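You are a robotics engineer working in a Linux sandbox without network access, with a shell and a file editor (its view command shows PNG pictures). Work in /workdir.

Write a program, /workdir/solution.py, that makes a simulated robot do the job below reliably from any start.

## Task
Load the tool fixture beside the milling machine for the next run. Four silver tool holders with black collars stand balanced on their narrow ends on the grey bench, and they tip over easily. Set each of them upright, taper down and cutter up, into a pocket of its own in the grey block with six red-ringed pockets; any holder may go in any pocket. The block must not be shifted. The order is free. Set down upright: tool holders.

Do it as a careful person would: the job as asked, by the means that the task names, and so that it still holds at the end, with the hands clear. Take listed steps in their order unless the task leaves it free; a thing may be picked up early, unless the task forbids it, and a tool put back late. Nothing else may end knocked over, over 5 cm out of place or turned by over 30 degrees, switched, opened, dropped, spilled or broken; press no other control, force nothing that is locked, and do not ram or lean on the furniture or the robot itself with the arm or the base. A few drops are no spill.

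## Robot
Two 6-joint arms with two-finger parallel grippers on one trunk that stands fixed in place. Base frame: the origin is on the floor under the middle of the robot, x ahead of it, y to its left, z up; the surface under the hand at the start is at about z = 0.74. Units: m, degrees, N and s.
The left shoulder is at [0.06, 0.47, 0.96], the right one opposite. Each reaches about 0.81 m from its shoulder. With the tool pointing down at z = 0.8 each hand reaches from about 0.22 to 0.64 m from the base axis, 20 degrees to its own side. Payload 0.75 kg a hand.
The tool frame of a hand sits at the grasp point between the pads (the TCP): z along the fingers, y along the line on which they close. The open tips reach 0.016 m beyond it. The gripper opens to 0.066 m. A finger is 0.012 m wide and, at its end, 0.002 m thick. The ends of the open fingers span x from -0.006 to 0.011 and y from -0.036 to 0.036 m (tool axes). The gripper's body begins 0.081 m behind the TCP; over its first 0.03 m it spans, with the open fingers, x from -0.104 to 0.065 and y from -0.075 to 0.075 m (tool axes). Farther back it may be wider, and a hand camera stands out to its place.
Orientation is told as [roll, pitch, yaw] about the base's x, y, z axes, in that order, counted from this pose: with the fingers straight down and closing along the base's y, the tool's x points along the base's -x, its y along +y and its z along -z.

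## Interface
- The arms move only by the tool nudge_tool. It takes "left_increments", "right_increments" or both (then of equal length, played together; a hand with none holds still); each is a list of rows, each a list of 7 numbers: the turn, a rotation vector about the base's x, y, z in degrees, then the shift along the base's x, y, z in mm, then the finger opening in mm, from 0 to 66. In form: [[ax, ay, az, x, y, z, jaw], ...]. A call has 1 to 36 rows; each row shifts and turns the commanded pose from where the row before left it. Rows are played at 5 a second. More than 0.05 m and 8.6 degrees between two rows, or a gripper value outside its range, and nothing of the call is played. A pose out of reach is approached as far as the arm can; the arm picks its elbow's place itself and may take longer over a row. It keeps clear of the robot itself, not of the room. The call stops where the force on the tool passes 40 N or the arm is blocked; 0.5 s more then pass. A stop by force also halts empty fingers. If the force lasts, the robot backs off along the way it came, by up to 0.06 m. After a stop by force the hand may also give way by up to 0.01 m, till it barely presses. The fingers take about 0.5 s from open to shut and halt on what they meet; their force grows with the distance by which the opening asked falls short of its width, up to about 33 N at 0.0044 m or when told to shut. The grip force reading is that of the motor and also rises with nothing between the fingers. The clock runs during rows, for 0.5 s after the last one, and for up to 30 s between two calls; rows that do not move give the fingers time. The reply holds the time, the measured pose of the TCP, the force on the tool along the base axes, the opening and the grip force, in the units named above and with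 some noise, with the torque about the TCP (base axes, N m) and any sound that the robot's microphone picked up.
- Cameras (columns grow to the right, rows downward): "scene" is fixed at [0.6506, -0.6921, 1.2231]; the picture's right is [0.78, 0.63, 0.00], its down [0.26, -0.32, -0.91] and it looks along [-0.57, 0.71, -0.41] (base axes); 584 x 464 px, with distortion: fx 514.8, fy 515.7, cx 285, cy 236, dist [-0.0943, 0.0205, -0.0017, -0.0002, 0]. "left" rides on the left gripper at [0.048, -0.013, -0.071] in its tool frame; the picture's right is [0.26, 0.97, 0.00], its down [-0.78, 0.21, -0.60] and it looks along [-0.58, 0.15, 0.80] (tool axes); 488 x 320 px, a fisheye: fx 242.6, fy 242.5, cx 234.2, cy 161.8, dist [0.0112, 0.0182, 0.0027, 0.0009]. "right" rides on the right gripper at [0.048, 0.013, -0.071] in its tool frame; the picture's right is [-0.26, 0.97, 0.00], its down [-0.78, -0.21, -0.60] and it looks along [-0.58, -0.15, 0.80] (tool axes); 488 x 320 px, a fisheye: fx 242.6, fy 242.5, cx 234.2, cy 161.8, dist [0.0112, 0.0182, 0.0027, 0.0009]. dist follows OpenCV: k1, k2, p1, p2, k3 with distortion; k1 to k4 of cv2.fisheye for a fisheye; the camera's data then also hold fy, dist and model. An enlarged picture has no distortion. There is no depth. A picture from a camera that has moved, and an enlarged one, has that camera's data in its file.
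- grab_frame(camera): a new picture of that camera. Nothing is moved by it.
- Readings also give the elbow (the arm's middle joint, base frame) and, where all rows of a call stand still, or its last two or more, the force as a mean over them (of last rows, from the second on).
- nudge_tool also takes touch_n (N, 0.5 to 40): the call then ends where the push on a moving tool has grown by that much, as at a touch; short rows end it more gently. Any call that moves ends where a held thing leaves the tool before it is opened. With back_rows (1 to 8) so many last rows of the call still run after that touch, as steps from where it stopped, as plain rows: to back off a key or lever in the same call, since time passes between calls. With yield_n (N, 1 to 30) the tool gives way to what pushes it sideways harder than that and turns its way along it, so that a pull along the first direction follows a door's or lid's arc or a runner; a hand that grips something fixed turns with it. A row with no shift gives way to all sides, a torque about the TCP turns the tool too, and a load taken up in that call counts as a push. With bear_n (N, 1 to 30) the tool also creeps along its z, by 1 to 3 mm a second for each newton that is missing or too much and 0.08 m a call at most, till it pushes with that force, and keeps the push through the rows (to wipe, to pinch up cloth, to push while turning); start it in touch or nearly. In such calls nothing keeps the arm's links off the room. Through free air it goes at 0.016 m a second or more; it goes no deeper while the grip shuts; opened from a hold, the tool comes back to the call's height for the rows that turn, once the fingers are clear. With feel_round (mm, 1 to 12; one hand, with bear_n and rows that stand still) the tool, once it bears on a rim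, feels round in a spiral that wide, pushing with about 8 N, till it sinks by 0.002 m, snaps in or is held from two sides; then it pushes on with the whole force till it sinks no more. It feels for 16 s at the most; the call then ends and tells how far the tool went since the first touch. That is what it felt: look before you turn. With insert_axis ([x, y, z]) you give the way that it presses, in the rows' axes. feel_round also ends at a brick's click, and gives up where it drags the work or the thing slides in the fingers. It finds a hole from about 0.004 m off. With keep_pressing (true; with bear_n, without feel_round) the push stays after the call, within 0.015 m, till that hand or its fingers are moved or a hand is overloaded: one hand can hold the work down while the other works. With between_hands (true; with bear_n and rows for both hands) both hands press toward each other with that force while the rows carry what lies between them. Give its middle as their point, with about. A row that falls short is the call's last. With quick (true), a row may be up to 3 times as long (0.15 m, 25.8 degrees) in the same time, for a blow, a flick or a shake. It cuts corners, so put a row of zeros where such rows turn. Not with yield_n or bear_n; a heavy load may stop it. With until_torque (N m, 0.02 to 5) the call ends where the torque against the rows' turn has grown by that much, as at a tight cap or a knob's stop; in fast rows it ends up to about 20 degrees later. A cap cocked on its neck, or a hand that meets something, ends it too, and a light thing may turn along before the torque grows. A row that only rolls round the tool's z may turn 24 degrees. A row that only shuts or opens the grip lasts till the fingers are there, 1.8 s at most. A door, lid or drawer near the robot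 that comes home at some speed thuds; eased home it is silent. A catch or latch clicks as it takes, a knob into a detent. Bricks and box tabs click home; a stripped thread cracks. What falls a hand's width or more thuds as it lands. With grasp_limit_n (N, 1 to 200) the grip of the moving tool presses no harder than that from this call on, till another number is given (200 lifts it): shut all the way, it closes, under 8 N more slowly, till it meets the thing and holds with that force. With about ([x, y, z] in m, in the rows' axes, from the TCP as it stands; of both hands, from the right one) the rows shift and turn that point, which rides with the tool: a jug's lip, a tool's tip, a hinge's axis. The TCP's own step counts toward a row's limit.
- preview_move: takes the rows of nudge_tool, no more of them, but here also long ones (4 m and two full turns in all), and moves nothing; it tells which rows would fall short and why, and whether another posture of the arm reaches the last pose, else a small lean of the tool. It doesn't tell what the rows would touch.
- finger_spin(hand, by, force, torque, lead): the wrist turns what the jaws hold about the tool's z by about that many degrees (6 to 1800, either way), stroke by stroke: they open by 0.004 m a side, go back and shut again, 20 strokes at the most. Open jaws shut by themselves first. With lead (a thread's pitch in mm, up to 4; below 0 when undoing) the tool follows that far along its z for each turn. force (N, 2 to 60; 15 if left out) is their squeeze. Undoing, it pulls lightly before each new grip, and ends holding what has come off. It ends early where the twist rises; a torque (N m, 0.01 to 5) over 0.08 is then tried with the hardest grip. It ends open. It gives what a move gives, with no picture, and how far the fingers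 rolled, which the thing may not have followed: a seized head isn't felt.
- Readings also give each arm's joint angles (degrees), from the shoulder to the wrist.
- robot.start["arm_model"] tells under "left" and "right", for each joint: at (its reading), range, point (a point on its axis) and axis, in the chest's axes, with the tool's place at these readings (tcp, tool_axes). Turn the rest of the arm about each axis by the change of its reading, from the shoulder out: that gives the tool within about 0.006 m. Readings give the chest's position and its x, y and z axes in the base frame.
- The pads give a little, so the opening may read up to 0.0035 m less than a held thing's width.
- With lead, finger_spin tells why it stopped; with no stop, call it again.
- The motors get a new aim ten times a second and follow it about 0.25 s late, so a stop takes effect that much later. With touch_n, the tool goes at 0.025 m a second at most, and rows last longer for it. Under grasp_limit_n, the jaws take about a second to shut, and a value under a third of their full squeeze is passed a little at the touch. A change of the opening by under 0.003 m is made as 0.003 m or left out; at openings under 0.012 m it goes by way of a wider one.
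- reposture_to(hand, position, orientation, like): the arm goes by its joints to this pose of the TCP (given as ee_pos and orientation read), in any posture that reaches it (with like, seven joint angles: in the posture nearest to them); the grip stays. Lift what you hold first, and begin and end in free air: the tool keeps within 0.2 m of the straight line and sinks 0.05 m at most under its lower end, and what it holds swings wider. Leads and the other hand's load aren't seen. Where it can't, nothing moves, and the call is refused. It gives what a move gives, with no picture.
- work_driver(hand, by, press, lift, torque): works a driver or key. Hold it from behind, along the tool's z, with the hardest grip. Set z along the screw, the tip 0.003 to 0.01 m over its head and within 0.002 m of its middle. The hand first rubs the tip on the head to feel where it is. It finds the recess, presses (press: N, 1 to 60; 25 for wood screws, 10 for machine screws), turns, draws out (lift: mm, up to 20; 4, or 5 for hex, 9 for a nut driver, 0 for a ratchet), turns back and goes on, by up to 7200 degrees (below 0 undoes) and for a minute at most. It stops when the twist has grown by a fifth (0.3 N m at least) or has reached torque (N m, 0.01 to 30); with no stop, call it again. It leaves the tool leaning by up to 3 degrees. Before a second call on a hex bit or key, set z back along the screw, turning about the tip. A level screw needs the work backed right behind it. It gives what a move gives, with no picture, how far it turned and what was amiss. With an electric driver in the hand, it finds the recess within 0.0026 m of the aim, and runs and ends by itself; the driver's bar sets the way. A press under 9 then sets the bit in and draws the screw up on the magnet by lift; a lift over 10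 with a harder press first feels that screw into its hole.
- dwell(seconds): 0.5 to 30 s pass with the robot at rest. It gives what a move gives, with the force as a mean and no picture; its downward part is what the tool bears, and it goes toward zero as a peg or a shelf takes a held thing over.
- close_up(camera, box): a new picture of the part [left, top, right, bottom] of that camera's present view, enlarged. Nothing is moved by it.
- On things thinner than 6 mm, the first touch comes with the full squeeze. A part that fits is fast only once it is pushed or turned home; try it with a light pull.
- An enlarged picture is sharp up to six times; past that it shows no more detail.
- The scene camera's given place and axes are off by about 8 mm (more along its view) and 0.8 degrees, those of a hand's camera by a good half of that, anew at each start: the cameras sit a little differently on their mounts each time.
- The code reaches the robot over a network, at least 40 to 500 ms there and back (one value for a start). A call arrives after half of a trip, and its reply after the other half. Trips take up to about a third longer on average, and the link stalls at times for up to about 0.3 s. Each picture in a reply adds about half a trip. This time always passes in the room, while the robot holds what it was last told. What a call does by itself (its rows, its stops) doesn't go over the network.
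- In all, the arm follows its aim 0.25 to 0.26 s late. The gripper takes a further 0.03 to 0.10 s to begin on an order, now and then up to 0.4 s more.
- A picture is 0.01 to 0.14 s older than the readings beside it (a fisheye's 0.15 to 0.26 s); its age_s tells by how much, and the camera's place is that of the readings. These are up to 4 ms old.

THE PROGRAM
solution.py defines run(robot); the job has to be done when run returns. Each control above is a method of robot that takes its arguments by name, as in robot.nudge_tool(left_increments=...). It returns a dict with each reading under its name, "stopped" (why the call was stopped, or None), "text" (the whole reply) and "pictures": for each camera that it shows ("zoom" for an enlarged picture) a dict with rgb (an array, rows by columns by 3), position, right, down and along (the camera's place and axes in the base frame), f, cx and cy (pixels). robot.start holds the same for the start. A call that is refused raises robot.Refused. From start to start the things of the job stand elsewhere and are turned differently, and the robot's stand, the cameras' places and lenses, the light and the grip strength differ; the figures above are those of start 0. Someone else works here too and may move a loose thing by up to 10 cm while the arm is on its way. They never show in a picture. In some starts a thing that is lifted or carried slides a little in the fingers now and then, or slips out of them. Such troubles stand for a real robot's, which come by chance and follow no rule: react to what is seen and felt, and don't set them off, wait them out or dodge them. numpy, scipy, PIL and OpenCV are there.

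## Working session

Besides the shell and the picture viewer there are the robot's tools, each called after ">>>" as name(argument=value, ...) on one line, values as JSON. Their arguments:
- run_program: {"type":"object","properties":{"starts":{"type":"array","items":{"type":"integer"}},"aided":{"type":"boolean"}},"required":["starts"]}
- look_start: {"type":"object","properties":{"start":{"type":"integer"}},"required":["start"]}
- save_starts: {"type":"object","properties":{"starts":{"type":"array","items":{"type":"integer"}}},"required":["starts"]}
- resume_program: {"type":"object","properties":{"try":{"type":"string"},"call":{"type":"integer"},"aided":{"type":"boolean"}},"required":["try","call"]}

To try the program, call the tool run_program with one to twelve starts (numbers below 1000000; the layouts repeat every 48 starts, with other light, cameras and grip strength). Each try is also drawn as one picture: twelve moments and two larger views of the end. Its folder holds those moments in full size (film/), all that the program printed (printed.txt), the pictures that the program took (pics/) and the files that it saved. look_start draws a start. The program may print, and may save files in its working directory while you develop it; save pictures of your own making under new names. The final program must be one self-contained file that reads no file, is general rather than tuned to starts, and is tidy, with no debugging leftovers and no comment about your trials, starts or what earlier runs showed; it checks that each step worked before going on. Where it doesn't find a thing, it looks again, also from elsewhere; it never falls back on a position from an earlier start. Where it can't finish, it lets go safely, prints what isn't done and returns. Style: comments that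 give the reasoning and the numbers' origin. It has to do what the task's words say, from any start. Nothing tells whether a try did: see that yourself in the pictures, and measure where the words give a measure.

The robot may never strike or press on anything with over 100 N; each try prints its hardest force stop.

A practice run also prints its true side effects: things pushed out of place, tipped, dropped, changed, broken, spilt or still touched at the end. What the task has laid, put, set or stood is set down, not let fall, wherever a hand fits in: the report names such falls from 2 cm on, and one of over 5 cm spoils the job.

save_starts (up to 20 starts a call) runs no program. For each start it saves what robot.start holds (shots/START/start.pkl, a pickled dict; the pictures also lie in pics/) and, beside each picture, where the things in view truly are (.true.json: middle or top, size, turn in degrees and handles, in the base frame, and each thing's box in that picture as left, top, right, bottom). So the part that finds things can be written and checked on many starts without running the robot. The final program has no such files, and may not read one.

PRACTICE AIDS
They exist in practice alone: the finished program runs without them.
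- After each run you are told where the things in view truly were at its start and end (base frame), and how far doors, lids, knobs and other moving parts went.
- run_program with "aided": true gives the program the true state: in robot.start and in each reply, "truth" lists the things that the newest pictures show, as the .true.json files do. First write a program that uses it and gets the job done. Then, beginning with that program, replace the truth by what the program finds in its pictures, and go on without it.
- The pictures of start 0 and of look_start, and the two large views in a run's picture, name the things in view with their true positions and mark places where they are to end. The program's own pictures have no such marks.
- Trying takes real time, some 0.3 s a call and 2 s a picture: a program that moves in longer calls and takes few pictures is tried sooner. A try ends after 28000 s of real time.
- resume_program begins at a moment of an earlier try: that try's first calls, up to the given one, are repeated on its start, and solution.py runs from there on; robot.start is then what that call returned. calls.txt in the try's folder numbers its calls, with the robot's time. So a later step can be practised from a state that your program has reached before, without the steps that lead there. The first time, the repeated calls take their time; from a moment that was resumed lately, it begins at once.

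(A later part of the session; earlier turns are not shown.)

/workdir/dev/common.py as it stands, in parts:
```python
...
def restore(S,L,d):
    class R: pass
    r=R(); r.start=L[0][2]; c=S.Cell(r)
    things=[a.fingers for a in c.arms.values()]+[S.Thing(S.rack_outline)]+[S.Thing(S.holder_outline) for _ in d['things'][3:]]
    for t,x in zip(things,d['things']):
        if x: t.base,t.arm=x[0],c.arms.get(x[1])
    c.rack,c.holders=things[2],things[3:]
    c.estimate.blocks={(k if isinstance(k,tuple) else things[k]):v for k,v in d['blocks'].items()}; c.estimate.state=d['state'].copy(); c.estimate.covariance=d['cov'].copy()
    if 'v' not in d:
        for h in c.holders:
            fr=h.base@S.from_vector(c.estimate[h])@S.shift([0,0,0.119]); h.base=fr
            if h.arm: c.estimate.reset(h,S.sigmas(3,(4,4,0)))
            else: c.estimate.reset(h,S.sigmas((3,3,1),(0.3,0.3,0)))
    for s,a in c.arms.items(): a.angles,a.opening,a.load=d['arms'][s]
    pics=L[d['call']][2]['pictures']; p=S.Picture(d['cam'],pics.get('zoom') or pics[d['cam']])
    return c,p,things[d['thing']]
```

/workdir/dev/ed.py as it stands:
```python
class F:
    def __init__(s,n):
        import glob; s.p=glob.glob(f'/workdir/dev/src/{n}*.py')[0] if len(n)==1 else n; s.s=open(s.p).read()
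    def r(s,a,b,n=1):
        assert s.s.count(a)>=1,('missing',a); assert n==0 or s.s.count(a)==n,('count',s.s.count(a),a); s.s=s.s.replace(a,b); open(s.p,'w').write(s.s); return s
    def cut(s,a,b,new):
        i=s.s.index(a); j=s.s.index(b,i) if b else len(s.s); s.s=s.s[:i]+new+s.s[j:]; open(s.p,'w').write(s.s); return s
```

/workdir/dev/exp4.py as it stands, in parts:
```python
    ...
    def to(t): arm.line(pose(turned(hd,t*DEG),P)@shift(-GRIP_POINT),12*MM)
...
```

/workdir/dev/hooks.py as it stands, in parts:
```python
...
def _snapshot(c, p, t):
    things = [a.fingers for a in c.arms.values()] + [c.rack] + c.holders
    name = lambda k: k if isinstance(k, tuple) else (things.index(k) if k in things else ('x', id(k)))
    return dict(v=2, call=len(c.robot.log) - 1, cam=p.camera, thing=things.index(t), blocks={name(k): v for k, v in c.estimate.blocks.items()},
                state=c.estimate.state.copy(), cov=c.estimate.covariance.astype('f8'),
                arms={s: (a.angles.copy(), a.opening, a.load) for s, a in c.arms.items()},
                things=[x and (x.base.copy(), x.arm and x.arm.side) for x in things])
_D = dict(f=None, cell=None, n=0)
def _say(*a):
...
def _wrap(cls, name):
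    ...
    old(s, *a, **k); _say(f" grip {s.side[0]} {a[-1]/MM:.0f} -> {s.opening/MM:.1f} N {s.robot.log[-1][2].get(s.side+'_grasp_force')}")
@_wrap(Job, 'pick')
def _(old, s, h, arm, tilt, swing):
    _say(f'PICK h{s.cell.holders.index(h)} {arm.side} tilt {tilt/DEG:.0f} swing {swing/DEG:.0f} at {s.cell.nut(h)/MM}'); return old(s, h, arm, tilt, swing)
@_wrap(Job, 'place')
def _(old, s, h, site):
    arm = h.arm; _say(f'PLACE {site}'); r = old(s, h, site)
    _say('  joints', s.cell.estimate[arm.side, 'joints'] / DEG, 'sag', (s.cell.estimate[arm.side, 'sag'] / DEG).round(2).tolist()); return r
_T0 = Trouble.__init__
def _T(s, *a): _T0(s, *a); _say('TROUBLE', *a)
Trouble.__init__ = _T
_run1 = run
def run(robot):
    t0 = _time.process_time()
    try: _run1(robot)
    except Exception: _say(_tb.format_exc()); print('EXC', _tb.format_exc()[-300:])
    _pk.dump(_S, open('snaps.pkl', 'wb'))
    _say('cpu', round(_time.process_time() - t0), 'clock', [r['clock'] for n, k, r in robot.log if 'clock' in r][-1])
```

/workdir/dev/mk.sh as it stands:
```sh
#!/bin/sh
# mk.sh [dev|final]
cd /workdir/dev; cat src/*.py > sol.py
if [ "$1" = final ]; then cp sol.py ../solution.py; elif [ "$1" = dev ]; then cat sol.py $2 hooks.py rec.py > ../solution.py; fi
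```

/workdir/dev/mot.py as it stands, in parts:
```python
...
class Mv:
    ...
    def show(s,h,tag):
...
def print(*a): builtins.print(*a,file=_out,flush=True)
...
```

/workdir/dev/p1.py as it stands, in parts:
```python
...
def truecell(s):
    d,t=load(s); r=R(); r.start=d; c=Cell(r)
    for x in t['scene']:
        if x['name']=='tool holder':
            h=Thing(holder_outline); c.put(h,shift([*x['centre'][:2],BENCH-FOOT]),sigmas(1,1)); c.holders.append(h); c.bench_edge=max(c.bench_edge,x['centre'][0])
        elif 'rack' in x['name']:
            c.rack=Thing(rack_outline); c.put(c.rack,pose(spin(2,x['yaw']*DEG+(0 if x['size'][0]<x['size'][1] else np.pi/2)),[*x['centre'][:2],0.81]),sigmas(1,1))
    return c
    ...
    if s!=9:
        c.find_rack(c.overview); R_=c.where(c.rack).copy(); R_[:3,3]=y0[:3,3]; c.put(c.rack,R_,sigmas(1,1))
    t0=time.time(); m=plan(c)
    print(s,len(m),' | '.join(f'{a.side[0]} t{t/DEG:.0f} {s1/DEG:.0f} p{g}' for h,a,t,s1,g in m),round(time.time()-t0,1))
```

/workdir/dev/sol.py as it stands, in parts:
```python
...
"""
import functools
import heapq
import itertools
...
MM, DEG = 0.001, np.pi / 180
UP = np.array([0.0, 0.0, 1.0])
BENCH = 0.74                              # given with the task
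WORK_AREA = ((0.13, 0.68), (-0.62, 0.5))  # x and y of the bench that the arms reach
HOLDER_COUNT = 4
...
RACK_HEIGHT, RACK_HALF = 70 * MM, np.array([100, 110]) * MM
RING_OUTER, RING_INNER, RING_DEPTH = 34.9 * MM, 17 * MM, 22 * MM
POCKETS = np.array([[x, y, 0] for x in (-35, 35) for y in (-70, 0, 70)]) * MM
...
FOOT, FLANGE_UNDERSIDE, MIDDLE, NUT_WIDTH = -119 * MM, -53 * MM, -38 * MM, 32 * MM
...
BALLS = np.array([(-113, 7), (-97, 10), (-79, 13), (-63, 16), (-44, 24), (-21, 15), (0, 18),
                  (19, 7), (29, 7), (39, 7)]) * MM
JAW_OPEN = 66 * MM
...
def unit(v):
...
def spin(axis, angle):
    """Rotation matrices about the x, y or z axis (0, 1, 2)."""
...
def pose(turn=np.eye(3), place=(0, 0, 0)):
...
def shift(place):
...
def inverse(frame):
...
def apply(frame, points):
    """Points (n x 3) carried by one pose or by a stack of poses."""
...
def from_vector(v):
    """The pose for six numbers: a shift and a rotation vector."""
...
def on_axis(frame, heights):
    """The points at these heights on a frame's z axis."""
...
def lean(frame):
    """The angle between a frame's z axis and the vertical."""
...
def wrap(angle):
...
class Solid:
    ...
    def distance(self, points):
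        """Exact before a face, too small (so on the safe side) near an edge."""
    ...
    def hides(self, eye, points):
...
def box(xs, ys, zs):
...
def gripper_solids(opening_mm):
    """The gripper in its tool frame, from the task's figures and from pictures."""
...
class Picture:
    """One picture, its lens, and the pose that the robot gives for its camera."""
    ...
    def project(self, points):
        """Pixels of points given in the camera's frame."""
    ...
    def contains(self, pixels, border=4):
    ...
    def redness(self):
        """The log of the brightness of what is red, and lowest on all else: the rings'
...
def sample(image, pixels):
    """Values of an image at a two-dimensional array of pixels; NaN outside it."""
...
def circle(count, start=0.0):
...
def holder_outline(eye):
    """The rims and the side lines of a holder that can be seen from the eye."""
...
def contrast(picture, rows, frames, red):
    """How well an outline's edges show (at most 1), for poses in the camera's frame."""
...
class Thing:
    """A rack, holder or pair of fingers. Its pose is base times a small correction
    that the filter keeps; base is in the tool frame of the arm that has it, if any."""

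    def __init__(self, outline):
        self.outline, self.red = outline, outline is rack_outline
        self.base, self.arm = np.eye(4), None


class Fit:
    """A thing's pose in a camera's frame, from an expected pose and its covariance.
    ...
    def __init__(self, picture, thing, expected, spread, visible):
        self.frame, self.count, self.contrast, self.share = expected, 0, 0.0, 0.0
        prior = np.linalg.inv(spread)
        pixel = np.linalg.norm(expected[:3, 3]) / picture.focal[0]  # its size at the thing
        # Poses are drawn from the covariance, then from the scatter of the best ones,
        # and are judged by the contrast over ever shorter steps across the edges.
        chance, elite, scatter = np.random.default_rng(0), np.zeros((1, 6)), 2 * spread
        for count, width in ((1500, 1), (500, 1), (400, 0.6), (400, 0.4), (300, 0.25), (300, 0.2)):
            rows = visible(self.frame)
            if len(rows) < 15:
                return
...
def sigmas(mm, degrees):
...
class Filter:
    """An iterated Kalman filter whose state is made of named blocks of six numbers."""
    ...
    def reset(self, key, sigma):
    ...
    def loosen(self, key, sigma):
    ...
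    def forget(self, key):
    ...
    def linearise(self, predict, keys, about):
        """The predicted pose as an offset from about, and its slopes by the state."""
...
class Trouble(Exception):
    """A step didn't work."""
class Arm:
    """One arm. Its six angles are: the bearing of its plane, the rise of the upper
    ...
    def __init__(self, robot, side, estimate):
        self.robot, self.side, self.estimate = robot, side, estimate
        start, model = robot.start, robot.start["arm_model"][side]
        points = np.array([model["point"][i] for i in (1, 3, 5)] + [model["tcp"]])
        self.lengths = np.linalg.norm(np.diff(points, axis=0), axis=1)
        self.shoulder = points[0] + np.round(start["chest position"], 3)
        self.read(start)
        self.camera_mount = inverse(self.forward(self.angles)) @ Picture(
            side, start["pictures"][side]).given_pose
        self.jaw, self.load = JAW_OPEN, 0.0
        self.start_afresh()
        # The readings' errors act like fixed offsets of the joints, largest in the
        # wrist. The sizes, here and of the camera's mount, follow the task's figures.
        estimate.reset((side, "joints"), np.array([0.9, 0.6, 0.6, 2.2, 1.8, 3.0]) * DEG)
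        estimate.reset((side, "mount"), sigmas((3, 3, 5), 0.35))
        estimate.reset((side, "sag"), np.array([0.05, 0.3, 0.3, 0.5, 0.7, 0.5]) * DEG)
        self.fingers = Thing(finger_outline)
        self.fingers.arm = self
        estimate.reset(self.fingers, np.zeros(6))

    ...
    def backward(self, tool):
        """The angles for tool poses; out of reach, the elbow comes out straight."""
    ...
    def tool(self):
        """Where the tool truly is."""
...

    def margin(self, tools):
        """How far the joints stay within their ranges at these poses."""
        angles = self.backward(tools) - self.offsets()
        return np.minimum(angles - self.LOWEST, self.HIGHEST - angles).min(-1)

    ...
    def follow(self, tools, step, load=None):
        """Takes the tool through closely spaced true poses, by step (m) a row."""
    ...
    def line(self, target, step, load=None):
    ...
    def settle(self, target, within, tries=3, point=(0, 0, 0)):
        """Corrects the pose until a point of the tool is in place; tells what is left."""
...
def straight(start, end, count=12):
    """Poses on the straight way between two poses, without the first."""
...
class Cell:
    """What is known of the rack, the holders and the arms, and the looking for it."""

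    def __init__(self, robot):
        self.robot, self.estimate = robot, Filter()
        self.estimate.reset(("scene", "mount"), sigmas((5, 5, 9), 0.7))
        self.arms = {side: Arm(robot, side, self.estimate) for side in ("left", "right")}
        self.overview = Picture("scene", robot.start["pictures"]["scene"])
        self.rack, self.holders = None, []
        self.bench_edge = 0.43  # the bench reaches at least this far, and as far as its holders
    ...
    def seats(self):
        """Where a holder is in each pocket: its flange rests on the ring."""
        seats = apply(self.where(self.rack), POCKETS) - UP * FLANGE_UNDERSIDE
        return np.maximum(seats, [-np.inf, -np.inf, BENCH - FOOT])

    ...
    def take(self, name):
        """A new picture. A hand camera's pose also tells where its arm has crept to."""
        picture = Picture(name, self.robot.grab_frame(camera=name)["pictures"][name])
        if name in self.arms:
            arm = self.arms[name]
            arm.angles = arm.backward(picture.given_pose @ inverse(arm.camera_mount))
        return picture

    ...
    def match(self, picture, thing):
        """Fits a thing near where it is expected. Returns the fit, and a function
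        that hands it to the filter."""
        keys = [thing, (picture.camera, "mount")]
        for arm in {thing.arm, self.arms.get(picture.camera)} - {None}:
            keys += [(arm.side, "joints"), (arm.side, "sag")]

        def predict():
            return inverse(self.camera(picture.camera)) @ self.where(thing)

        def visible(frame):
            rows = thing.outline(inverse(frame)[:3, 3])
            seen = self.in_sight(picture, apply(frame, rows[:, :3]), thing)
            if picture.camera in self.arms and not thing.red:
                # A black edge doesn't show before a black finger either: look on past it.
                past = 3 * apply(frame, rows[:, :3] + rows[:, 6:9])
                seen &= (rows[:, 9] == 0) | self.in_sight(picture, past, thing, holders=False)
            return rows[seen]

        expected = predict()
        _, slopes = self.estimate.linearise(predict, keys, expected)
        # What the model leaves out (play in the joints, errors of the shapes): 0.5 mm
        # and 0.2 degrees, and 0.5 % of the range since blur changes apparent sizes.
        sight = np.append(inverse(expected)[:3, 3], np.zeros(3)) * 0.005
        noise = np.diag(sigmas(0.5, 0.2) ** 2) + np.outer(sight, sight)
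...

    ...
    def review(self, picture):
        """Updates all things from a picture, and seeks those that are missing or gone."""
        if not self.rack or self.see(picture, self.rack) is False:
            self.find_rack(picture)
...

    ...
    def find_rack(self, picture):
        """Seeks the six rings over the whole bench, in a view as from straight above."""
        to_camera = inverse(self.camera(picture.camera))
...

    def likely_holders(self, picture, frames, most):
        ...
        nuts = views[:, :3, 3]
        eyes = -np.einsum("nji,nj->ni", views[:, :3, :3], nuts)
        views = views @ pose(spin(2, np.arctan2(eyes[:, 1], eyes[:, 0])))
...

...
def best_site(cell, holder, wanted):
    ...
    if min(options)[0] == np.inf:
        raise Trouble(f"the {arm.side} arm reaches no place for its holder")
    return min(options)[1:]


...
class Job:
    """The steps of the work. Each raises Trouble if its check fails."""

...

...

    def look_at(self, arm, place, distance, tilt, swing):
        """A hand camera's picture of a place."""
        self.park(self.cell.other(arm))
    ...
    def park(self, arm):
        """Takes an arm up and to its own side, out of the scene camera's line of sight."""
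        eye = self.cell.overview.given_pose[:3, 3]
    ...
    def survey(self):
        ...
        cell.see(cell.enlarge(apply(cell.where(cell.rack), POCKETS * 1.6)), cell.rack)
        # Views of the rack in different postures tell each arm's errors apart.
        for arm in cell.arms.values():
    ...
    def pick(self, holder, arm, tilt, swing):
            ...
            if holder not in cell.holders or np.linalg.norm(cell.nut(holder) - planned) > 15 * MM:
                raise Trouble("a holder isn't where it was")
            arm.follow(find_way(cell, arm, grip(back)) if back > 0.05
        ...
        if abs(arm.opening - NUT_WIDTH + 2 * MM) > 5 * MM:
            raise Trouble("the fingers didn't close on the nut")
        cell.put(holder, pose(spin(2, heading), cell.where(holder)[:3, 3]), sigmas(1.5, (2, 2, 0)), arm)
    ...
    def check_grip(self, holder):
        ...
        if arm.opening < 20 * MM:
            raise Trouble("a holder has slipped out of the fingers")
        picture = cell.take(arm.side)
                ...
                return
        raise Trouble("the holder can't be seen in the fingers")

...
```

View /workdir/dev/a.png

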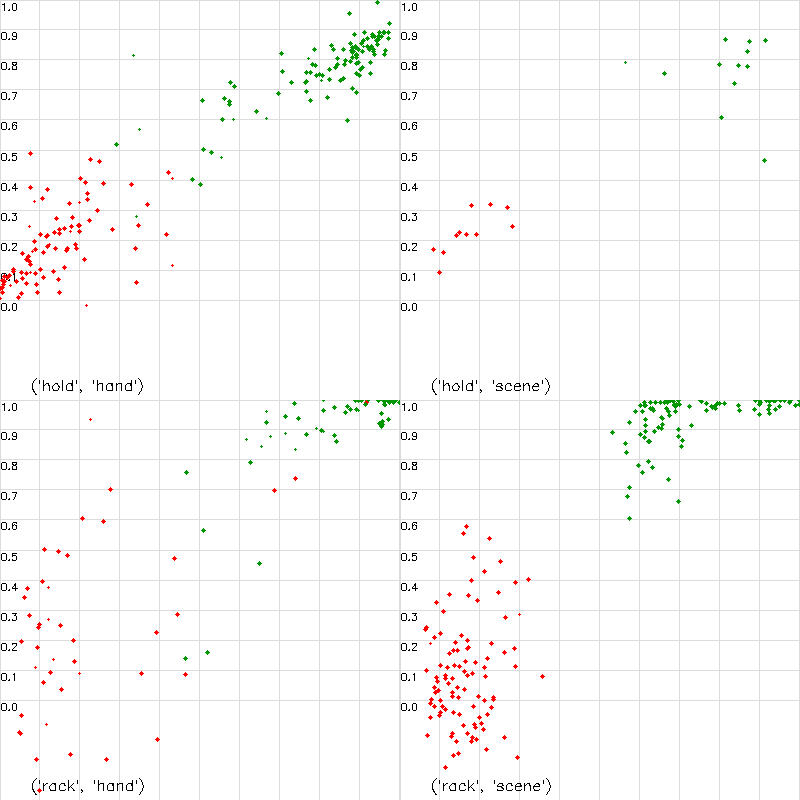

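```bash
cd /workdir/dev; export OMP_NUM_THREADS=1 OPENBLAS_NUM_THREADS=1; python3 s1.py 009_start1 009_start10 009_start20 009_start29 | grep -E "dwell|nudge" | cut -c1-110
cp -r src src_v1
cat > src/e_world.py <<'E'

# ---------------------------------------------------------------- the cell

STANDING = sigmas((10, 10, 0.5), (0.1, 0.1, 0))  # how loosely a new find is known
FALLEN = sigmas(12, (10, 10, 0))


class Cell:
    """What is known of the rack, the holders and the arms, and the looking for it."""

    def __init__(self, robot):
        self.robot, self.estimate = robot, Filter()
        self.arms = {side: Arm(robot, side, self.estimate) for side in ("left", "right")}
        self.overview = Picture("scene", robot.start["pictures"]["scene"])
        self.rack, self.holders = None, []
        self.bench_span = [0.28, 0.43]  # the bench has at least these x, and its holders'
        self.failures = []              # the tool poses at which steps have failed
        self.start_over()

    def start_over(self):
        """Forgets all that has been seen."""
        for thing in filter(None, [self.rack, *self.holders]):
            self.estimate.forget(thing)
        self.rack, self.holders = None, []
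        # The sizes of the errors follow the task's figures. Those of the readings act
        # like fixed offsets of the joints, largest in the wrist, and a sag under load.
        self.estimate.reset(("scene", "mount"), sigmas((5, 5, 9), 0.7))
        for side in self.arms:
            self.estimate.reset((side, "mount"), sigmas((3, 3, 5), 0.35))
            self.estimate.reset((side, "joints"), np.array([0.9, 0.6, 0.6, 2.2, 1.8, 3.0]) * DEG)
            self.estimate.reset((side, "sag"), np.array([0.05, 0.3, 0.3, 0.5, 0.7, 0.5]) * DEG)

    def other(self, arm):
        return next(other for other in self.arms.values() if other is not arm)

    def held_by(self, arm):
        return next((holder for holder in self.holders if holder.arm is arm), None)

    def carrier(self, thing):
        """The frame with which a thing moves."""
        if thing.arm:
            return thing.arm.tool()
        return np.eye(4) if thing.pocket is None else self.where(self.rack)

    def where(self, thing):
        return self.carrier(thing) @ thing.base @ from_vector(self.estimate[thing])

    def nut(self, holder):
        return self.where(holder)[:3, 3]

    def seats(self):
        """Where a holder is in each pocket: its flange rests on the ring."""
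        seats = apply(self.where(self.rack), POCKETS) - UP * FLANGE_UNDERSIDE
        return np.maximum(seats, [-np.inf, -np.inf, BENCH - FOOT])

    def pocket_at(self, place):
        """The pocket whose hole lies straight under or over a place, if any."""
        misses = np.linalg.norm((self.seats() - place)[:, :2], axis=1)
        return int(misses.argmin()) if misses.min() < RING_INNER - 5 * MM else None

    def put(self, thing, frame, sigma, arm=None, pocket=None):
        """Takes a thing to be at this pose from now on, in a hand or pocket if given."""
        thing.arm, thing.pocket = arm, pocket
        thing.base = inverse(self.carrier(thing)) @ frame
        self.estimate.reset(thing, sigma)

    def hold(self, holder, arm, nut, axis, sigma):
        """Puts a holder into a hand; its y axis is the line on which the fingers close."""
        across = arm.tool()[:3, 1]
        ahead = unit(np.cross(across, axis))
        self.put(holder, pose(np.column_stack([ahead, across, np.cross(ahead, across)]), nut), sigma, arm)

    def drop(self, holder):
        self.holders.remove(holder)
        self.estimate.forget(holder)

    def camera(self, name):
        arm = self.arms.get(name)
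        given = arm.tool() @ arm.camera_mount if arm else self.overview.given_pose
        return given @ from_vector(self.estimate[name, "mount"])

    def take(self, name):
        """A new picture. A hand camera's pose also tells where its arm has crept to."""
        picture = Picture(name, self.robot.grab_frame(camera=name)["pictures"][name])
        if name in self.arms:
            arm = self.arms[name]
            arm.angles = arm.backward(picture.given_pose @ inverse(arm.camera_mount))
        return picture

    def enlarge(self, thing):
        """The scene camera's enlarged picture of a thing, if it has that in view."""
        view, (half_x, half_y) = self.overview, RACK_HALF / MM
        around = (box((-half_x, half_x), (-half_y, half_y), (-10, 10)) if thing.red
                  else box((-50, 50), (-50, 50), (-150, 15)))
        pixels = view.project(apply(inverse(self.camera("scene")) @ self.where(thing), around.corners))
        low = np.maximum(pixels.min(0) - 14, 0)
        high = np.minimum(pixels.max(0) + 14, view.size - 1)
        if (high - low).min() < 20:
            return None
        reply = self.robot.close_up(camera="scene", box=[int(v) for v in (*low, *high)])
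        return Picture("scene", reply["pictures"]["zoom"])

    def in_sight(self, picture, points, thing=None, only_grippers=False):
        """Which points (camera's frame) the arms and the other holders leave in view."""
        camera = self.camera(picture.camera)
        seen = picture.contains(picture.project(points)) & (points[:, 2] > 0)
        if any(thing is arm.fingers for arm in self.arms.values()):
            return seen
        balls = [balls_of(self.where(other)) for other in self.holders if other is not thing]
        for arm in self.arms.values():
            to_tool, solids = inverse(arm.tool()) @ camera, gripper_solids(round(arm.opening / MM))
            if picture.camera == arm.side:
                solids = solids[-4:]  # of its own hand a camera sees only the fingers
            else:
                balls.append(arm.link_balls())
            for solid in solids:
                seen &= ~solid.hides(to_tool[:3, 3], apply(to_tool, points))
        if only_grippers:
            return seen
        balls = np.vstack(balls)
        middles = apply(inverse(camera), balls[:, :3])
        along = unit(points) @ middles.T
        behind = (along > 0) & (along < np.linalg.norm(points, axis=-1, keepdims=True))
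        return seen & ~(behind & ((middles ** 2).sum(-1) - along ** 2 < balls[:, 3] ** 2)).any(-1)

    def match(self, picture, thing):
        """Fits a thing near where it is expected. Returns the fit, and a function
        that hands it to the filter."""
        keys = [thing, (picture.camera, "mount")] + [self.rack] * (thing.pocket is not None)
        for arm in {thing.arm, self.arms.get(picture.camera)} - {None}:
            keys += [(arm.side, "joints"), (arm.side, "sag")]

        def predict():
            return inverse(self.camera(picture.camera)) @ self.where(thing)

        def visible(frame):
            rows = thing.outline(inverse(frame)[:3, 3])
            seen = self.in_sight(picture, apply(frame, rows[:, :3]), thing)
            if picture.camera in self.arms and not thing.red:
                # A black edge doesn't show before a black finger either: look on past it.
                past = 3 * apply(frame, rows[:, :3] + rows[:, 6:9])
                seen &= (rows[:, 9] == 0) | self.in_sight(picture, past, thing, only_grippers=True)
            return rows[seen]

        expected = predict()
        _, slopes = self.estimate.linearise(predict, keys, expected)
        # What the model leaves out (play in the joints, errors of the shapes): 0.5 mm
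        # and 0.2 degrees, and 0.5 % of the range since blur changes apparent sizes.
        sight = np.append(inverse(expected)[:3, 3], np.zeros(3)) * 0.005
        noise = np.diag(sigmas(0.5, 0.2) ** 2) + np.outer(sight, sight)
        spread = slopes @ self.estimate.covariance @ slopes.T + noise
        fit = Fit(picture, thing, expected, spread, visible)
        return fit, functools.partial(self.estimate.update, predict, keys, fit, noise)

    def see(self, picture, thing):
        """Updates a thing from a picture. True if it is there, False if it clearly
        isn't, and None if the picture doesn't tell."""
        if picture is None:
            return None
        fit, accept = self.match(picture, thing)
        if fit.count < (50 if thing.red else 30):
            return None
        # By chance alone up to 0.45 of an outline's points meet some edge.
        if fit.share > 0.55 and fit.contrast > (0.75 if thing.red else 0.4):
            accept()
            return True
        blurred = np.linalg.norm(fit.frame[:3, 3]) / picture.focal[0] > 2.2 * MM
        return False if not blurred and (fit.share < 0.25 or fit.share + fit.contrast < 0.7) else None

    def review(self, picture):
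        """Updates all things from a picture, and seeks those that are missing or gone."""
        if self.see(picture, self.rack) is False:
            self.find_rack(picture)
        for holder in list(self.holders):
            if not holder.arm and self.see(picture, holder) is False:
                self.drop(holder)
        if len(self.holders) < HOLDER_COUNT:
            self.find_standing(picture)

    def find_rack(self, picture):
        """Seeks the six rings over the whole bench, in a view as from straight above."""
        to_camera, old = inverse(self.camera(picture.camera)), self.rack
        cell = 3 * MM
        radius = np.hypot(*np.mgrid[-12:13, -12:13]) * cell
        ring, hole = (radius > RING_INNER) & (radius < RING_OUTER), radius < RING_INNER
        pattern = (ring / ring.sum() - 0.7 * hole / hole.sum()).astype(np.float32)
        grid = bench_grid(cell, BENCH + RACK_HEIGHT)
        red = sample(picture.redness, picture.project(apply(to_camera, grid)))
        rings = cv2.filter2D(np.fmax(red, picture.redness.min()) - picture.redness.min(), -1, pattern)
        rings = cv2.dilate(rings, np.ones((3, 3)))  # the view's scale is a little off
        # Half a turn covers all looks. Counted from a known turn, the pockets keep their numbers.
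        options = []
        for turn in spin(2, np.arange(-90, 90, 3) * DEG) @ (self.where(old)[:3, :3] if old else np.eye(3)):
            steps = np.round(POCKETS @ turn.T / cell).astype(int)
            total = sum(np.roll(rings, -step[:2], (0, 1)) for step in steps)
            options.append((total.max(), pose(turn, grid.reshape(-1, 3)[total.argmax()])))
        frame = max(options, key=lambda option: option[0])[1]
        self.rack = Thing(rack_outline)
        self.put(self.rack, frame, sigmas((15, 15, 0.5), (0.1, 0.1, 4)))
        fit, accept = self.match(picture, self.rack)
        # Four rings would also fit a rack that stands one row further on: both ends must show.
        ends = fit.rows[:, 1] / POCKETS[:, 1].max()
        if min((ends > 0.6).sum(), (ends < -0.6).sum()) > 25 and fit.share > 0.6 and fit.contrast > 0.75:
            accept()
            if old:
                self.estimate.forget(old)
            return True
        self.estimate.forget(self.rack)
        self.rack = old
        return False

    def beside_rack(self, points):
        """How far outside the rack's outline points lie, seen from above."""
        rack = self.where(self.rack)
        return (np.abs((points - rack[:3, 3]) @ rack[:3, :2]) - RACK_HALF).max(-1)

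    def likely_holders(self, picture, places, turns, most):
        """The poses, of all places with all turns, at which a picture looks most like a holder."""
        to_camera = inverse(self.camera(picture.camera))
        # Two quick sieves: the nut is darker than something near it,
        around = np.vstack([np.zeros(3), circle(8) * 35 * MM])
        dark = sample(picture.darkness, picture.project(apply(to_camera, places)[:, None] + around))
        places = places[dark[:, 0] - dark.min(1) > 0.3]
        places = places[self.in_sight(picture, apply(to_camera, places))]
        if not len(places):
            return []
        # and it is dark all across, darker than the flange. Each pose is turned about its
        # axis to face the camera, so that all seen from the same angle share one outline.
        frames = pose(turns, places[:, None]).reshape(-1, 4, 4)
        views = to_camera @ frames
        nuts = views[:, :3, 3]
        eyes = -np.einsum("nji,nj->ni", views[:, :3, :3], nuts)
        views = views @ pose(spin(2, np.arctan2(eyes[:, 1], eyes[:, 0])))
        probes = np.array([(12, -9, 0), (12, 9, 0), (16, 0, 0),
                           (8, -18, -36), (8, 18, -36), (22, 0, -39)]) * MM
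        dark = sample(picture.darkness, picture.project(apply(views, probes)))
        chosen = np.flatnonzero(dark[:, :3].min(1) - np.median(dark[:, 3:], axis=1) > 0.2)
        slant = np.round(np.arccos(unit(eyes[chosen])[:, 2]) / (6 * DEG))
        merit = np.zeros(len(frames))
        for value in np.unique(slant):
            group = chosen[slant == value]
            away = np.median(np.linalg.norm(eyes[group], axis=1))
            rows = holder_outline(spin(1, value * 6 * DEG)[:, 2] * away)
            merit[group] = contrast(picture, rows, views[group], False)
        best = []
        while len(best) < most and merit.max() > 0.35:
            best.append(frames[merit.argmax()])
            apart = np.linalg.norm(np.cross(nuts, unit(nuts[merit.argmax()])), axis=1)
            merit[(apart < 20 * MM) & (frames[:, :3, 2] @ best[-1][:3, 2] > 0.8)] = 0
        return best

    def find_standing(self, picture):
        """Adds the holders that a picture shows standing on the bench."""
        places = bench_grid(3 * MM, BENCH - FOOT)
        frames = self.likely_holders(picture, places[self.beside_rack(places) > 10 * MM], np.eye(3), 7)
        for holder in self.admit(picture, frames, STANDING):
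            x = self.nut(holder)[0]
            self.bench_span = [min(self.bench_span[0], x), max(self.bench_span[1], x)]

    def find_strays(self, picture):
        """Adds the holders that a picture shows sitting in a pocket, or fallen."""
        for holder in self.admit(picture, shift(self.seats()), sigmas(1.5, (1.5, 1.5, 0))):
            self.put(holder, self.where(holder), sigmas(1.5, (1.5, 1.5, 0)),
                     pocket=self.pocket_at(self.nut(holder)))
        frames, headings = [], spin(2, np.arange(0, 360, 10) * DEG)[:, None]
        # The nut's height and the lean: on the bench, propped on the rack, and on top of it.
        for height, leans in ((17, [98]), (40, [75]), (80, [55, 98]), (105, [30, 75]), (140, [20, 50])):
            turns = (headings @ spin(1, np.array(leans) * DEG)).reshape(-1, 3, 3)
            places = bench_grid(4 * MM, BENCH + height * MM).reshape(-1, 3)
            if height > 50:
                places = places[self.beside_rack(places) < 60 * MM]
            frames += self.likely_holders(picture, places, turns, 4)
        self.admit(picture, frames, FALLEN)

    def admit(self, picture, frames, sigma):
        """Adds holders at about these poses, the best first, as far as the picture bears
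        them out and none is known there yet. Returns them."""
        holder, fits, count = Thing(holder_outline), [], len(self.holders)
        for frame in frames:
            self.put(holder, frame, sigma)
            fit = self.match(picture, holder)[0]
            if fit.count > 45 and fit.share > 0.6 and fit.contrast > 0.4:
                fits.append((fit.share + fit.contrast, frame, self.camera(picture.camera) @ fit.frame))
            self.estimate.forget(holder)
        eye = self.camera(picture.camera)[:3, 3]
        for _, frame, found in sorted(fits, key=lambda fit: -fit[0]):
            known = np.reshape([self.nut(other) for other in self.holders], (-1, 3)) - found[:3, 3]
            aside = np.linalg.norm(np.cross(known, unit(found[:3, 3] - eye)), axis=1)
            if len(known) < HOLDER_COUNT and np.all((aside > 20 * MM) & (np.linalg.norm(known, axis=1) > 35 * MM)):
                holder = Thing(holder_outline)
                self.put(holder, frame, sigma)
                self.holders.append(holder)
                if not self.see(picture, holder):
                    self.drop(holder)
        return self.holders[count:]


def bench_grid(cell, height):
    xs, ys = (np.arange(low, high, cell) for low, high in WORK_AREA)
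    return np.stack(np.broadcast_arrays(xs[:, None], ys, height), -1)


def balls_of(frame):
    """Balls (x, y, z, radius) that cover a holder at this pose."""
    return np.column_stack([on_axis(frame, BALLS[:, 0]), BALLS[:, 1]])

E
python3 - <<'E'
from ed import F
F('b').r("self.base, self.arm = np.eye(4), None","self.base, self.arm, self.pocket = np.eye(4), None, None"
).r("that the filter keeps; base is in the tool frame of the arm that has it, if any.","that the filter keeps, counted from the hand or the rack if it is in one."
).r("        self.frame, self.count, self.contrast, self.share = expected, 0, 0.0, 0.0\n","        self.frame, self.rows = expected, np.zeros((0, 10))\n        self.count, self.contrast, self.share = 0, 0.0, 0.0\n")
F('d').cut("        # The readings' errors act like","        self.fingers = Thing","").r('''    def margin(self, tools):''','''    def link_balls(self):
        """Balls (x, y, z, radius) that cover the upper arm and the forearm."""
        upper = spin(2, self.angles[0]) @ spin(1, -self.angles[1])
        elbow = self.shoulder + self.lengths[0] * upper[:, 0]
        wrist = on_axis(self.tool(), [-self.lengths[2]])[0]
        middles = np.vstack([np.linspace(self.shoulder, elbow, 7), np.linspace(elbow, wrist, 7)[1:]])
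        return np.column_stack([middles, np.full(len(middles), 0.05)])

    def margin(self, tools):''')
E
cat > src/f_plan.py <<'E'

# ---------------------------------------------------------------- planning

TILTS = np.array([0, 12, 24, 34, 44, 52, 60, 66]) * DEG  # beyond, the camera meets the rack
SWINGS = np.arange(-120, 121, 10) * DEG  # of the tool's heading from the arm's bearing
BEST_TILT = 24 * DEG                     # from here the camera sees a holder's lean best
GRIP_POINT = np.array([2, 0, -3]) * MM   # in the tool frame: the nut lies wholly on the pads
JAW_RELEASE = 52 * MM                    # 10 mm free on each side of the nut
HOVER = BENCH + RACK_HEIGHT - FOOT + 16 * MM  # at this height a holder clears the rack
OVER_ALL = BENCH + 185 * MM              # 18 mm over a seated holder's cutter

# Take holder with arm at the tool pose grip, the jaws this far open, and bring it to site.
Move = collections.namedtuple("Move", "holder arm grip opening site")


def turned(heading, tilt, roll=0.0):
    """The tool's axes when it tilts from straight down toward a heading."""
    return spin(2, heading) @ spin(0, roll) @ spin(1, np.pi - tilt)


def bearing(arm, place):
    return np.arctan2(place[..., 1] - arm.shoulder[1], place[..., 0] - arm.shoulder[0])


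def attitude(arm, tool):
    """The swing, tilt and roll of a tool pose."""
    heading, roll, tilt = Rotation.from_matrix(tool[:3, :3] @ spin(1, np.pi)).as_euler("ZXY")
    return wrap(heading - bearing(arm, tool[:3, 3])), -tilt, roll


def grips_at(arm, place, point=GRIP_POINT):
    """Tool poses, by tilt and swing, that bring a point of the tool to a place."""
    return pose(turned(bearing(arm, place) + SWINGS, TILTS[:, None]), place) @ shift(-point)


def is_fallen(frame):
    return lean(frame) > 8 * DEG  # it tips at 4 degrees; a pocket lets it lean by less


def tightness(room, scale):
    """A cost that is small while room is over a few times scale, and steep below zero."""
    return np.exp(-np.maximum(room, 0) / scale) + 10 * np.maximum(-room, 0) / scale


def gap_cost(gap):
    return np.where(gap < 4 * MM, np.inf, 6 * tightness(gap, 8 * MM))


def gaps_to_balls(tools, opening, balls):
    """The gap between the gripper, at each pose, and the nearest ball (x, y, z, radius)."""
    local = apply(inverse(tools), balls[:, :3])
    solids = gripper_solids(round(opening / MM))
    return np.min([(solid.distance(local) - balls[:, 3]).min(-1) for solid in solids], axis=0)


def gripper_corners(tools, opening):
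    return apply(tools, np.vstack([solid.corners for solid in gripper_solids(round(opening / MM))]))


def gaps_to_furniture(cell, points):
    """The gaps between points and the bench, the rack, the robot's stand and the machine."""
    # Measured in pictures: the stand's plate, the arms' feet, and the machine's
    # column, which stands to the left at least 0.1 m behind the bench.
    gaps = [points[..., 2] - BENCH,
            np.maximum(points[..., 0] - 0.175, points[..., 2] - 0.835),
            np.maximum(cell.bench_span[1] + 0.1 - points[..., 0], 0.17 - points[..., 1])]
    for arm in cell.arms.values():
        gaps.append(np.linalg.norm(points[..., :2] - arm.shoulder[:2], axis=-1) - 0.1)
    if cell.rack:
        gaps.append(np.maximum(cell.beside_rack(points), points[..., 2] - BENCH - RACK_HEIGHT))
    return np.min(gaps, axis=0)


def obstacles(cell, arm, but=None):
    """Balls that cover the other arm and all holders but one."""
    other = cell.other(arm)
    hand = np.column_stack([on_axis(other.tool(), [-0.02, -0.1]), [0.06, 0.12]])
    return np.vstack([hand, other.link_balls(),
                      *(balls_of(cell.where(holder)) for holder in cell.holders if holder is not but)])


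def find_way(cell, arm, target):
    """Poses that lead clear of everything to a target, with what the arm carries.

    The straight way is bent at two points, which are drawn at random, ever closer
    round the best pair. A carried holder isn't tilted more than it has to be."""
    ends = np.array([[*frame[:3, 3], *attitude(arm, frame)] for frame in (arm.tool(), target)])
    ends[:, 3] += bearing(arm, ends)
    carried = cell.held_by(arm)
    balls = obstacles(cell, arm, carried)

    def bent(bends, count):
        shares = [np.interp(np.linspace(0, 1, count), (0, 0.25, 0.75, 1), peak)
                  for peak in ((0, 1, 0, 0), (0, 0, 1, 0))]
        way = np.linspace(*ends, count) + np.transpose(shares) @ bends
        return pose(turned(*np.moveaxis(way[..., 3:], -1, 0)), way[..., :3])

    def judge(tools):
        corners = gripper_corners(tools, arm.opening)
        gap = np.minimum(gaps_to_balls(tools, arm.opening, balls),
                         gaps_to_furniture(cell, corners).min(-1))
        if carried:
            load = on_axis(tools @ inverse(arm.tool()) @ cell.where(carried), BALLS[:, 0])
            apart = np.linalg.norm(load[..., None, :] - balls[:, :3], axis=-1) - balls[:, 3]
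            room = np.minimum(apart.min(-1), gaps_to_furniture(cell, load)) - BALLS[:, 1]
            gap, low = np.minimum(gap, room.min(-1)), 0
        else:  # an empty hand stays over all holders, since one may have been moved
            low = np.maximum(OVER_ALL - corners[..., 2].min(-1), 0)
        margin = arm.margin(tools)
        swing = (np.diff(arm.backward(tools), axis=-2) ** 2).sum((-1, -2)) * tools.shape[-3]
        length = np.linalg.norm(np.diff(tools[..., :3, 3], axis=-2), axis=-1).sum(-1)
        risk = 8 * tightness(gap - 4 * MM, 10 * MM) + 2 * tightness(margin, 3 * DEG) + 50 * low
        return 2 * length + 0.3 * np.sqrt(swing) + risk.mean(-1), gap, margin

    chance, best = np.random.default_rng(len(cell.failures)), np.zeros((2, 6))
    spread = np.array([0.06, 0.06, 0.06, 20 * DEG, 0 if carried else 10 * DEG, 0])
    for _ in range(3):
        for scale in (1, 0.6, 0.35, 0.2):
            bends = best + scale * spread * chance.normal(size=(60, 2, 6))
            bends[:4] = best + np.array([0, 0.04, 0.08, 0.12])[:, None, None] * np.eye(6)[2] * scale
            best = bends[judge(bent(bends, 21))[0].argmin()]
        way = bent(best, 81)
        _, gap, margin = judge(way)
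        if (gap.min() > min(6 * MM, gap[[0, -1]].min() - 2 * MM)
                and margin.min() > min(0, margin[0]) - 3 * DEG):
            return way[1:]
    raise Trouble(f"the {arm.side} arm has no clear way")


def lookout(cell, arm, place, distance, swing, tilt):
    """A pose over all holders, near this swing and tilt, from which the hand camera has
    a place in the part of its view that the fingers leave free, 19 degrees off their line."""
    extras = np.array([0, 0.04, 0.08, 0.14, 0.2, 0.3])
    sights = arm.camera_mount[:3, 3] + np.outer(distance + extras, spin(1, -19 * DEG)[:, 2])
    tools = np.array([grips_at(arm, place, sight) for sight in sights])
    corners = gripper_corners(tools, JAW_OPEN)
    free = ((corners[..., 2].min(-1) > OVER_ALL) & (arm.margin(tools) > 4 * DEG)
            & (gaps_to_furniture(cell, corners).min(-1) > 15 * MM)
            & (gaps_to_balls(tools, JAW_OPEN, obstacles(cell, arm)) > 15 * MM))
    if not free.any():
        raise Trouble(f"the {arm.side} camera can't be brought to see {place.round(2)}")
    cost = 8 * extras[:, None, None] + 2 * np.abs(TILTS[:, None] - tilt) + np.abs(SWINGS - swing)
    return tools[free][cost[free].argmin()]


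def reach_cost(cell, arm, grips, rise):
    """The poses that the hand passes as it comes in along its fingers to these grips and
    lifts by rise (or the reverse), and how hard that is for the arm."""
    tools = np.array([shift(UP * lift) @ grips for lift in (0, rise / 2, rise)]
                     + [grips @ shift(-UP * back) for back in (0.03, 0.06)])
    margin, elbow = arm.margin(tools).min(0), arm.backward(tools)[..., 2].min(0)
    cost = (np.where(margin < 0, np.inf, 2 * tightness(margin, 6 * DEG))
            + 6 * tightness(elbow - arm.LOWEST[2], 10 * DEG))  # stops by friction, see paced
    for failed in cell.failures:  # what has failed is tried in another way next time
        apart = (grips - failed)[..., :3, :] / [0.6, 0.6, 0.6, 0.04]
        cost += 3 * np.exp(-(apart ** 2).sum((-1, -2)))
    return tools, cost


def judge_grips(cell, arm, grips, opening, frames):
    """The cost of taking or leaving an upright holder with these tool poses (by swing),
    and the gap that the gripper then leaves to a holder at each of the frames."""
    tools, cost = reach_cost(cell, arm, grips, HOVER + FOOT - BENCH)
    cost += gap_cost(gaps_to_furniture(cell, gripper_corners(tools, opening)).min((0, -1)))
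    gaps = [gaps_to_balls(tools, opening, balls_of(frame)).min(0) for frame in frames]
    return cost + 0.3 * SWINGS ** 2, np.reshape(gaps, (len(frames), *cost.shape))


def distance_over(places, frames):
    """How far places lie from the nearest of the holders at these frames, seen from above."""
    balls = np.reshape([balls_of(frame) for frame in frames], (-1, 4))
    apart = np.linalg.norm(places[..., None, :2] - balls[:, :2], axis=-1) - balls[:, 3]
    return apart.min(-1, initial=1)


def bench_places(cell):
    """Places for a standing holder, 30 mm apart, over the part of the bench that is sure."""
    places = bench_grid(30 * MM, BENCH - FOOT).reshape(-1, 3)
    x, y = places.T[:2]
    return places[(x > cell.bench_span[0]) & (x < cell.bench_span[1]) & (y > -0.5) & (y < 0.3)]


def relay_places(cell):
    """Three places on the bench beside the rack, where one arm can leave a holder for the other."""
    places = bench_places(cell)
    places = places[cell.beside_rack(places) > 55 * MM]
    return np.unique([places[np.hypot(places[:, 0] - x, 0.7 * places[:, 1]).argmin()]
                      for x in (0.28, 0.34, 0.4)], axis=0)


def plan(cell):
    """The cheapest moves that seat all standing holders, or else as many as can be.

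    Dijkstra's search goes over the sets of taken places, which are the pockets,
    the relay places and the places where the holders stand."""
    frames, holders, fallen = list(shift(np.vstack([cell.seats(), relay_places(cell)]))), {}, set()
    goals, pockets = frozenset(range(len(frames))), frozenset(range(len(POCKETS)))
    for holder in cell.holders:
        if holder.pocket is None:
            frames.append(cell.where(holder))
        if holder.pocket is None and is_fallen(frames[-1]):
            fallen.add(len(frames) - 1)
        else:
            holders[len(frames) - 1 if holder.pocket is None else holder.pocket] = holder
    places, arms = np.array(frames)[:, :3, 3], list(cell.arms.values())
    openings = [JAW_RELEASE if index in pockets else JAW_OPEN for index in range(len(frames))]

    @functools.lru_cache(maxsize=None)
    def judged(index):
        costs, gaps = map(np.array, zip(*(
            judge_grips(cell, arm, grips_at(arm, places[index]), openings[index], frames)
            for arm in arms)))
        gaps[:, [distance_over(places[index], [frame]) < 35 * MM for frame in frames]] = 0
        return costs + 1.5 * (TILTS[:, None] - BEST_TILT) ** 2, gaps

    @functools.lru_cache(maxsize=None)
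    def costs_among(index, others):
        costs, gaps = judged(index)
        return costs + gap_cost(gaps[:, list(others | fallen)].min(1, initial=1))

    ticket, done, best = itertools.count(), set(), (np.inf, [])
    queue = [(0, next(ticket), frozenset(holders), [])]
    while queue and best[0]:
        total, _, taken, moves = heapq.heappop(queue)
        if taken in done:
            continue
        done.add(taken)
        if len(taken - pockets) < best[0]:
            best = len(taken - pockets), moves
        for source, goal in itertools.product(taken, goals - taken):
            others = taken - {source}
            pick = costs_among(source, others)
            both = pick.min(-1) + costs_among(goal, others).min(-1)
            side, tilt = np.unravel_index(both.argmin(), both.shape)
            if both.min() < np.inf:
                move = source, arms[side], (tilt, pick[side, tilt].argmin()), goal
                # A move as such costs as much as the tightest grip; balancing costs double.
                cost = total + both.min() + (4 if goal in pockets else 8)
                heapq.heappush(queue, (cost, next(ticket), others | {goal}, moves + [move]))
    return [Move(holders.get(source), arm, grips_at(arm, places[source])[way],
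                 openings[source], places[goal]) for source, arm, way, goal in best[1]]


def plan_righting(cell, holder):
    """The best way to take a fallen holder by its nut, as (cost, move)."""
    frame = cell.where(holder)
    axis, nut = frame[:3, 2], frame[:3, 3]
    # The hand heads toward the cutter or the foot, tilts in the holder's upright plane,
    # rolls about its axis, and stays back so far that the fingertips clear what it lies on.
    way, tilt, roll, back = (values.ravel() for values in np.meshgrid(
        (1, -1), np.arange(-50, 61, 8) * DEG, np.arange(-48, 49, 8) * DEG, np.arange(0, 13, 2) * MM))
    in_hand = tilt + way * lean(frame)
    turns = (Rotation.from_rotvec(np.outer(roll, axis)).as_matrix()
             @ turned(np.arctan2(way * axis[1], way * axis[0]), tilt))
    grips = pose(turns, nut) @ shift(-GRIP_POINT - np.outer(back, UP))
    # The rack's rim can come between the gripper's corners, so it counts as a row of balls.
    rim = circle(80)[:, :2] / np.abs(circle(80)).max(1, keepdims=True) * RACK_HALF
    rim = apply(cell.where(cell.rack), np.pad(rim, ((0, 0), (0, 1))))
    rim = np.column_stack(np.broadcast_arrays(*rim.T[:2], BENCH + RACK_HEIGHT - 2 * MM, 0))
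    # Past 112 degrees to the fingers the flange comes between them.
    awkward = (np.where(np.abs(in_hand) > 112 * DEG, np.inf, 0.5 * (in_hand - BEST_TILT) ** 2)
               + 4 * roll ** 2 + (back / (6 * MM)) ** 2)
    options = [(np.inf, None)]
    for arm, opening in itertools.product(cell.arms.values(), np.array([52, 46, 41]) * MM):
        tools, cost = reach_cost(cell, arm, grips, max(HOVER - nut[2], 0))
        gaps = gaps_to_furniture(cell, gripper_corners(tools, opening)).min(0)
        tips = gripper_corners(np.eye(4), opening)[:, 2] > 0
        cost += awkward + gap_cost(gaps[:, ~tips].min(-1)) + gap_cost(4 * gaps[:, tips].min(-1))
        chosen = np.flatnonzero(cost < np.inf)
        if len(chosen):
            balls = np.vstack([rim, obstacles(cell, arm, holder)])
            cost = (cost[chosen] + gap_cost((opening - NUT_WIDTH) / 2)
                    + gap_cost(gaps_to_balls(tools[:, chosen], opening, balls).min(0)))
            options.append((cost.min(), Move(holder, arm, grips[chosen[cost.argmin()]], opening, None)))
    return min(options, key=lambda option: option[0])


def next_move(cell):
    """A fallen holder comes first if it is easy to take, else when the others are out of its way."""
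    cost, righting = min((plan_righting(cell, holder) for holder in cell.holders
                          if holder.pocket is None and is_fallen(cell.where(holder))),
                         key=lambda option: option[0], default=(np.inf, None))
    return righting if cost < 12 else next(iter(plan(cell)), righting)


def swing_pose(cell, holder):
    """A tool pose in which a holder can swing down in the fingers: low over the bench
    where there is room for its length, else over all other holders."""
    arm, places = holder.arm, bench_places(cell)
    others = [cell.where(other) for other in cell.holders if other is not holder]
    places[:, 2] = np.where(distance_over(places, others) > -FOOT, HOVER + 15 * MM, OVER_ALL - FOOT)
    tools = pose(turned(bearing(arm, places) + SWINGS[:, None], BEST_TILT), places)
    cost = (reach_cost(cell, arm, tools, 0)[1] + 0.3 * (SWINGS[:, None] - attitude(arm, arm.tool())[0]) ** 2
            + 30 * places[:, 2] + 3 * np.linalg.norm(places - cell.nut(holder), axis=1)
            + 20 * np.abs(places[:, 0] - np.mean(cell.bench_span)) + (cell.beside_rack(places) < 50 * MM))
    return tools.reshape(-1, 4, 4)[cost.argmin()]


def best_site(cell, holder, wanted):
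    """The place and heading at which to set a holder down as it now sits in the fingers."""
    arm, frame = holder.arm, cell.where(holder)
    others = [cell.where(other) for other in cell.holders if other is not holder]
    # One whose foot is in a pocket already, or that hangs by its cutter, goes straight down.
    foot, hanging = on_axis(frame, [FOOT])[0], arm.opening < NUT_WIDTH / 2
    below, pocket = np.append(foot[:2], BENCH - FOOT), cell.pocket_at(foot)
    if pocket is not None and (hanging or foot[2] < BENCH + RACK_HEIGHT):
        return cell.seats()[pocket], np.arctan2(frame[1, 0], frame[0, 0])
    if (hanging and min(cell.beside_rack(below), distance_over(below, others)) > 30 * MM
            and abs(below[0] - np.clip(below[0], *cell.bench_span)) < 15 * MM):
        return below, np.arctan2(frame[1, 0], frame[0, 0])
    bench = bench_places(cell)
    for places in (cell.seats(), bench[cell.beside_rack(bench) > 55 * MM]):
        options = [(np.inf, None, None)]
        for place in [*places, *[wanted] * (wanted is not None)]:
            if distance_over(place, others) > 35 * MM:
                headings = bearing(arm, place) + SWINGS
                grips = pose(spin(2, headings), place) @ inverse(frame) @ arm.tool()
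                costs, gaps = judge_grips(cell, arm, grips, JAW_RELEASE, others)
                costs += gap_cost(gaps.min(0, initial=1)) + 3 * (place is not wanted)
                costs += (40 if hanging else 2) * np.linalg.norm(place - below)
                if cell.pocket_at(place) is None:  # should it topple, it had better meet nothing
                    costs += 2 * tightness(min(cell.beside_rack(place), distance_over(place, others)), 0.1)
                options.append((costs.min(), place, headings[costs.argmin()]))
        cost, place, heading = min(options, key=lambda option: option[0])
        if cost < np.inf:
            return place, heading
    return None, None

E
cat > src/g_job.py <<'E'

# ---------------------------------------------------------------- the job

MOST_STEPS = 30  # four or five moves do it when nothing goes wrong


class Job:
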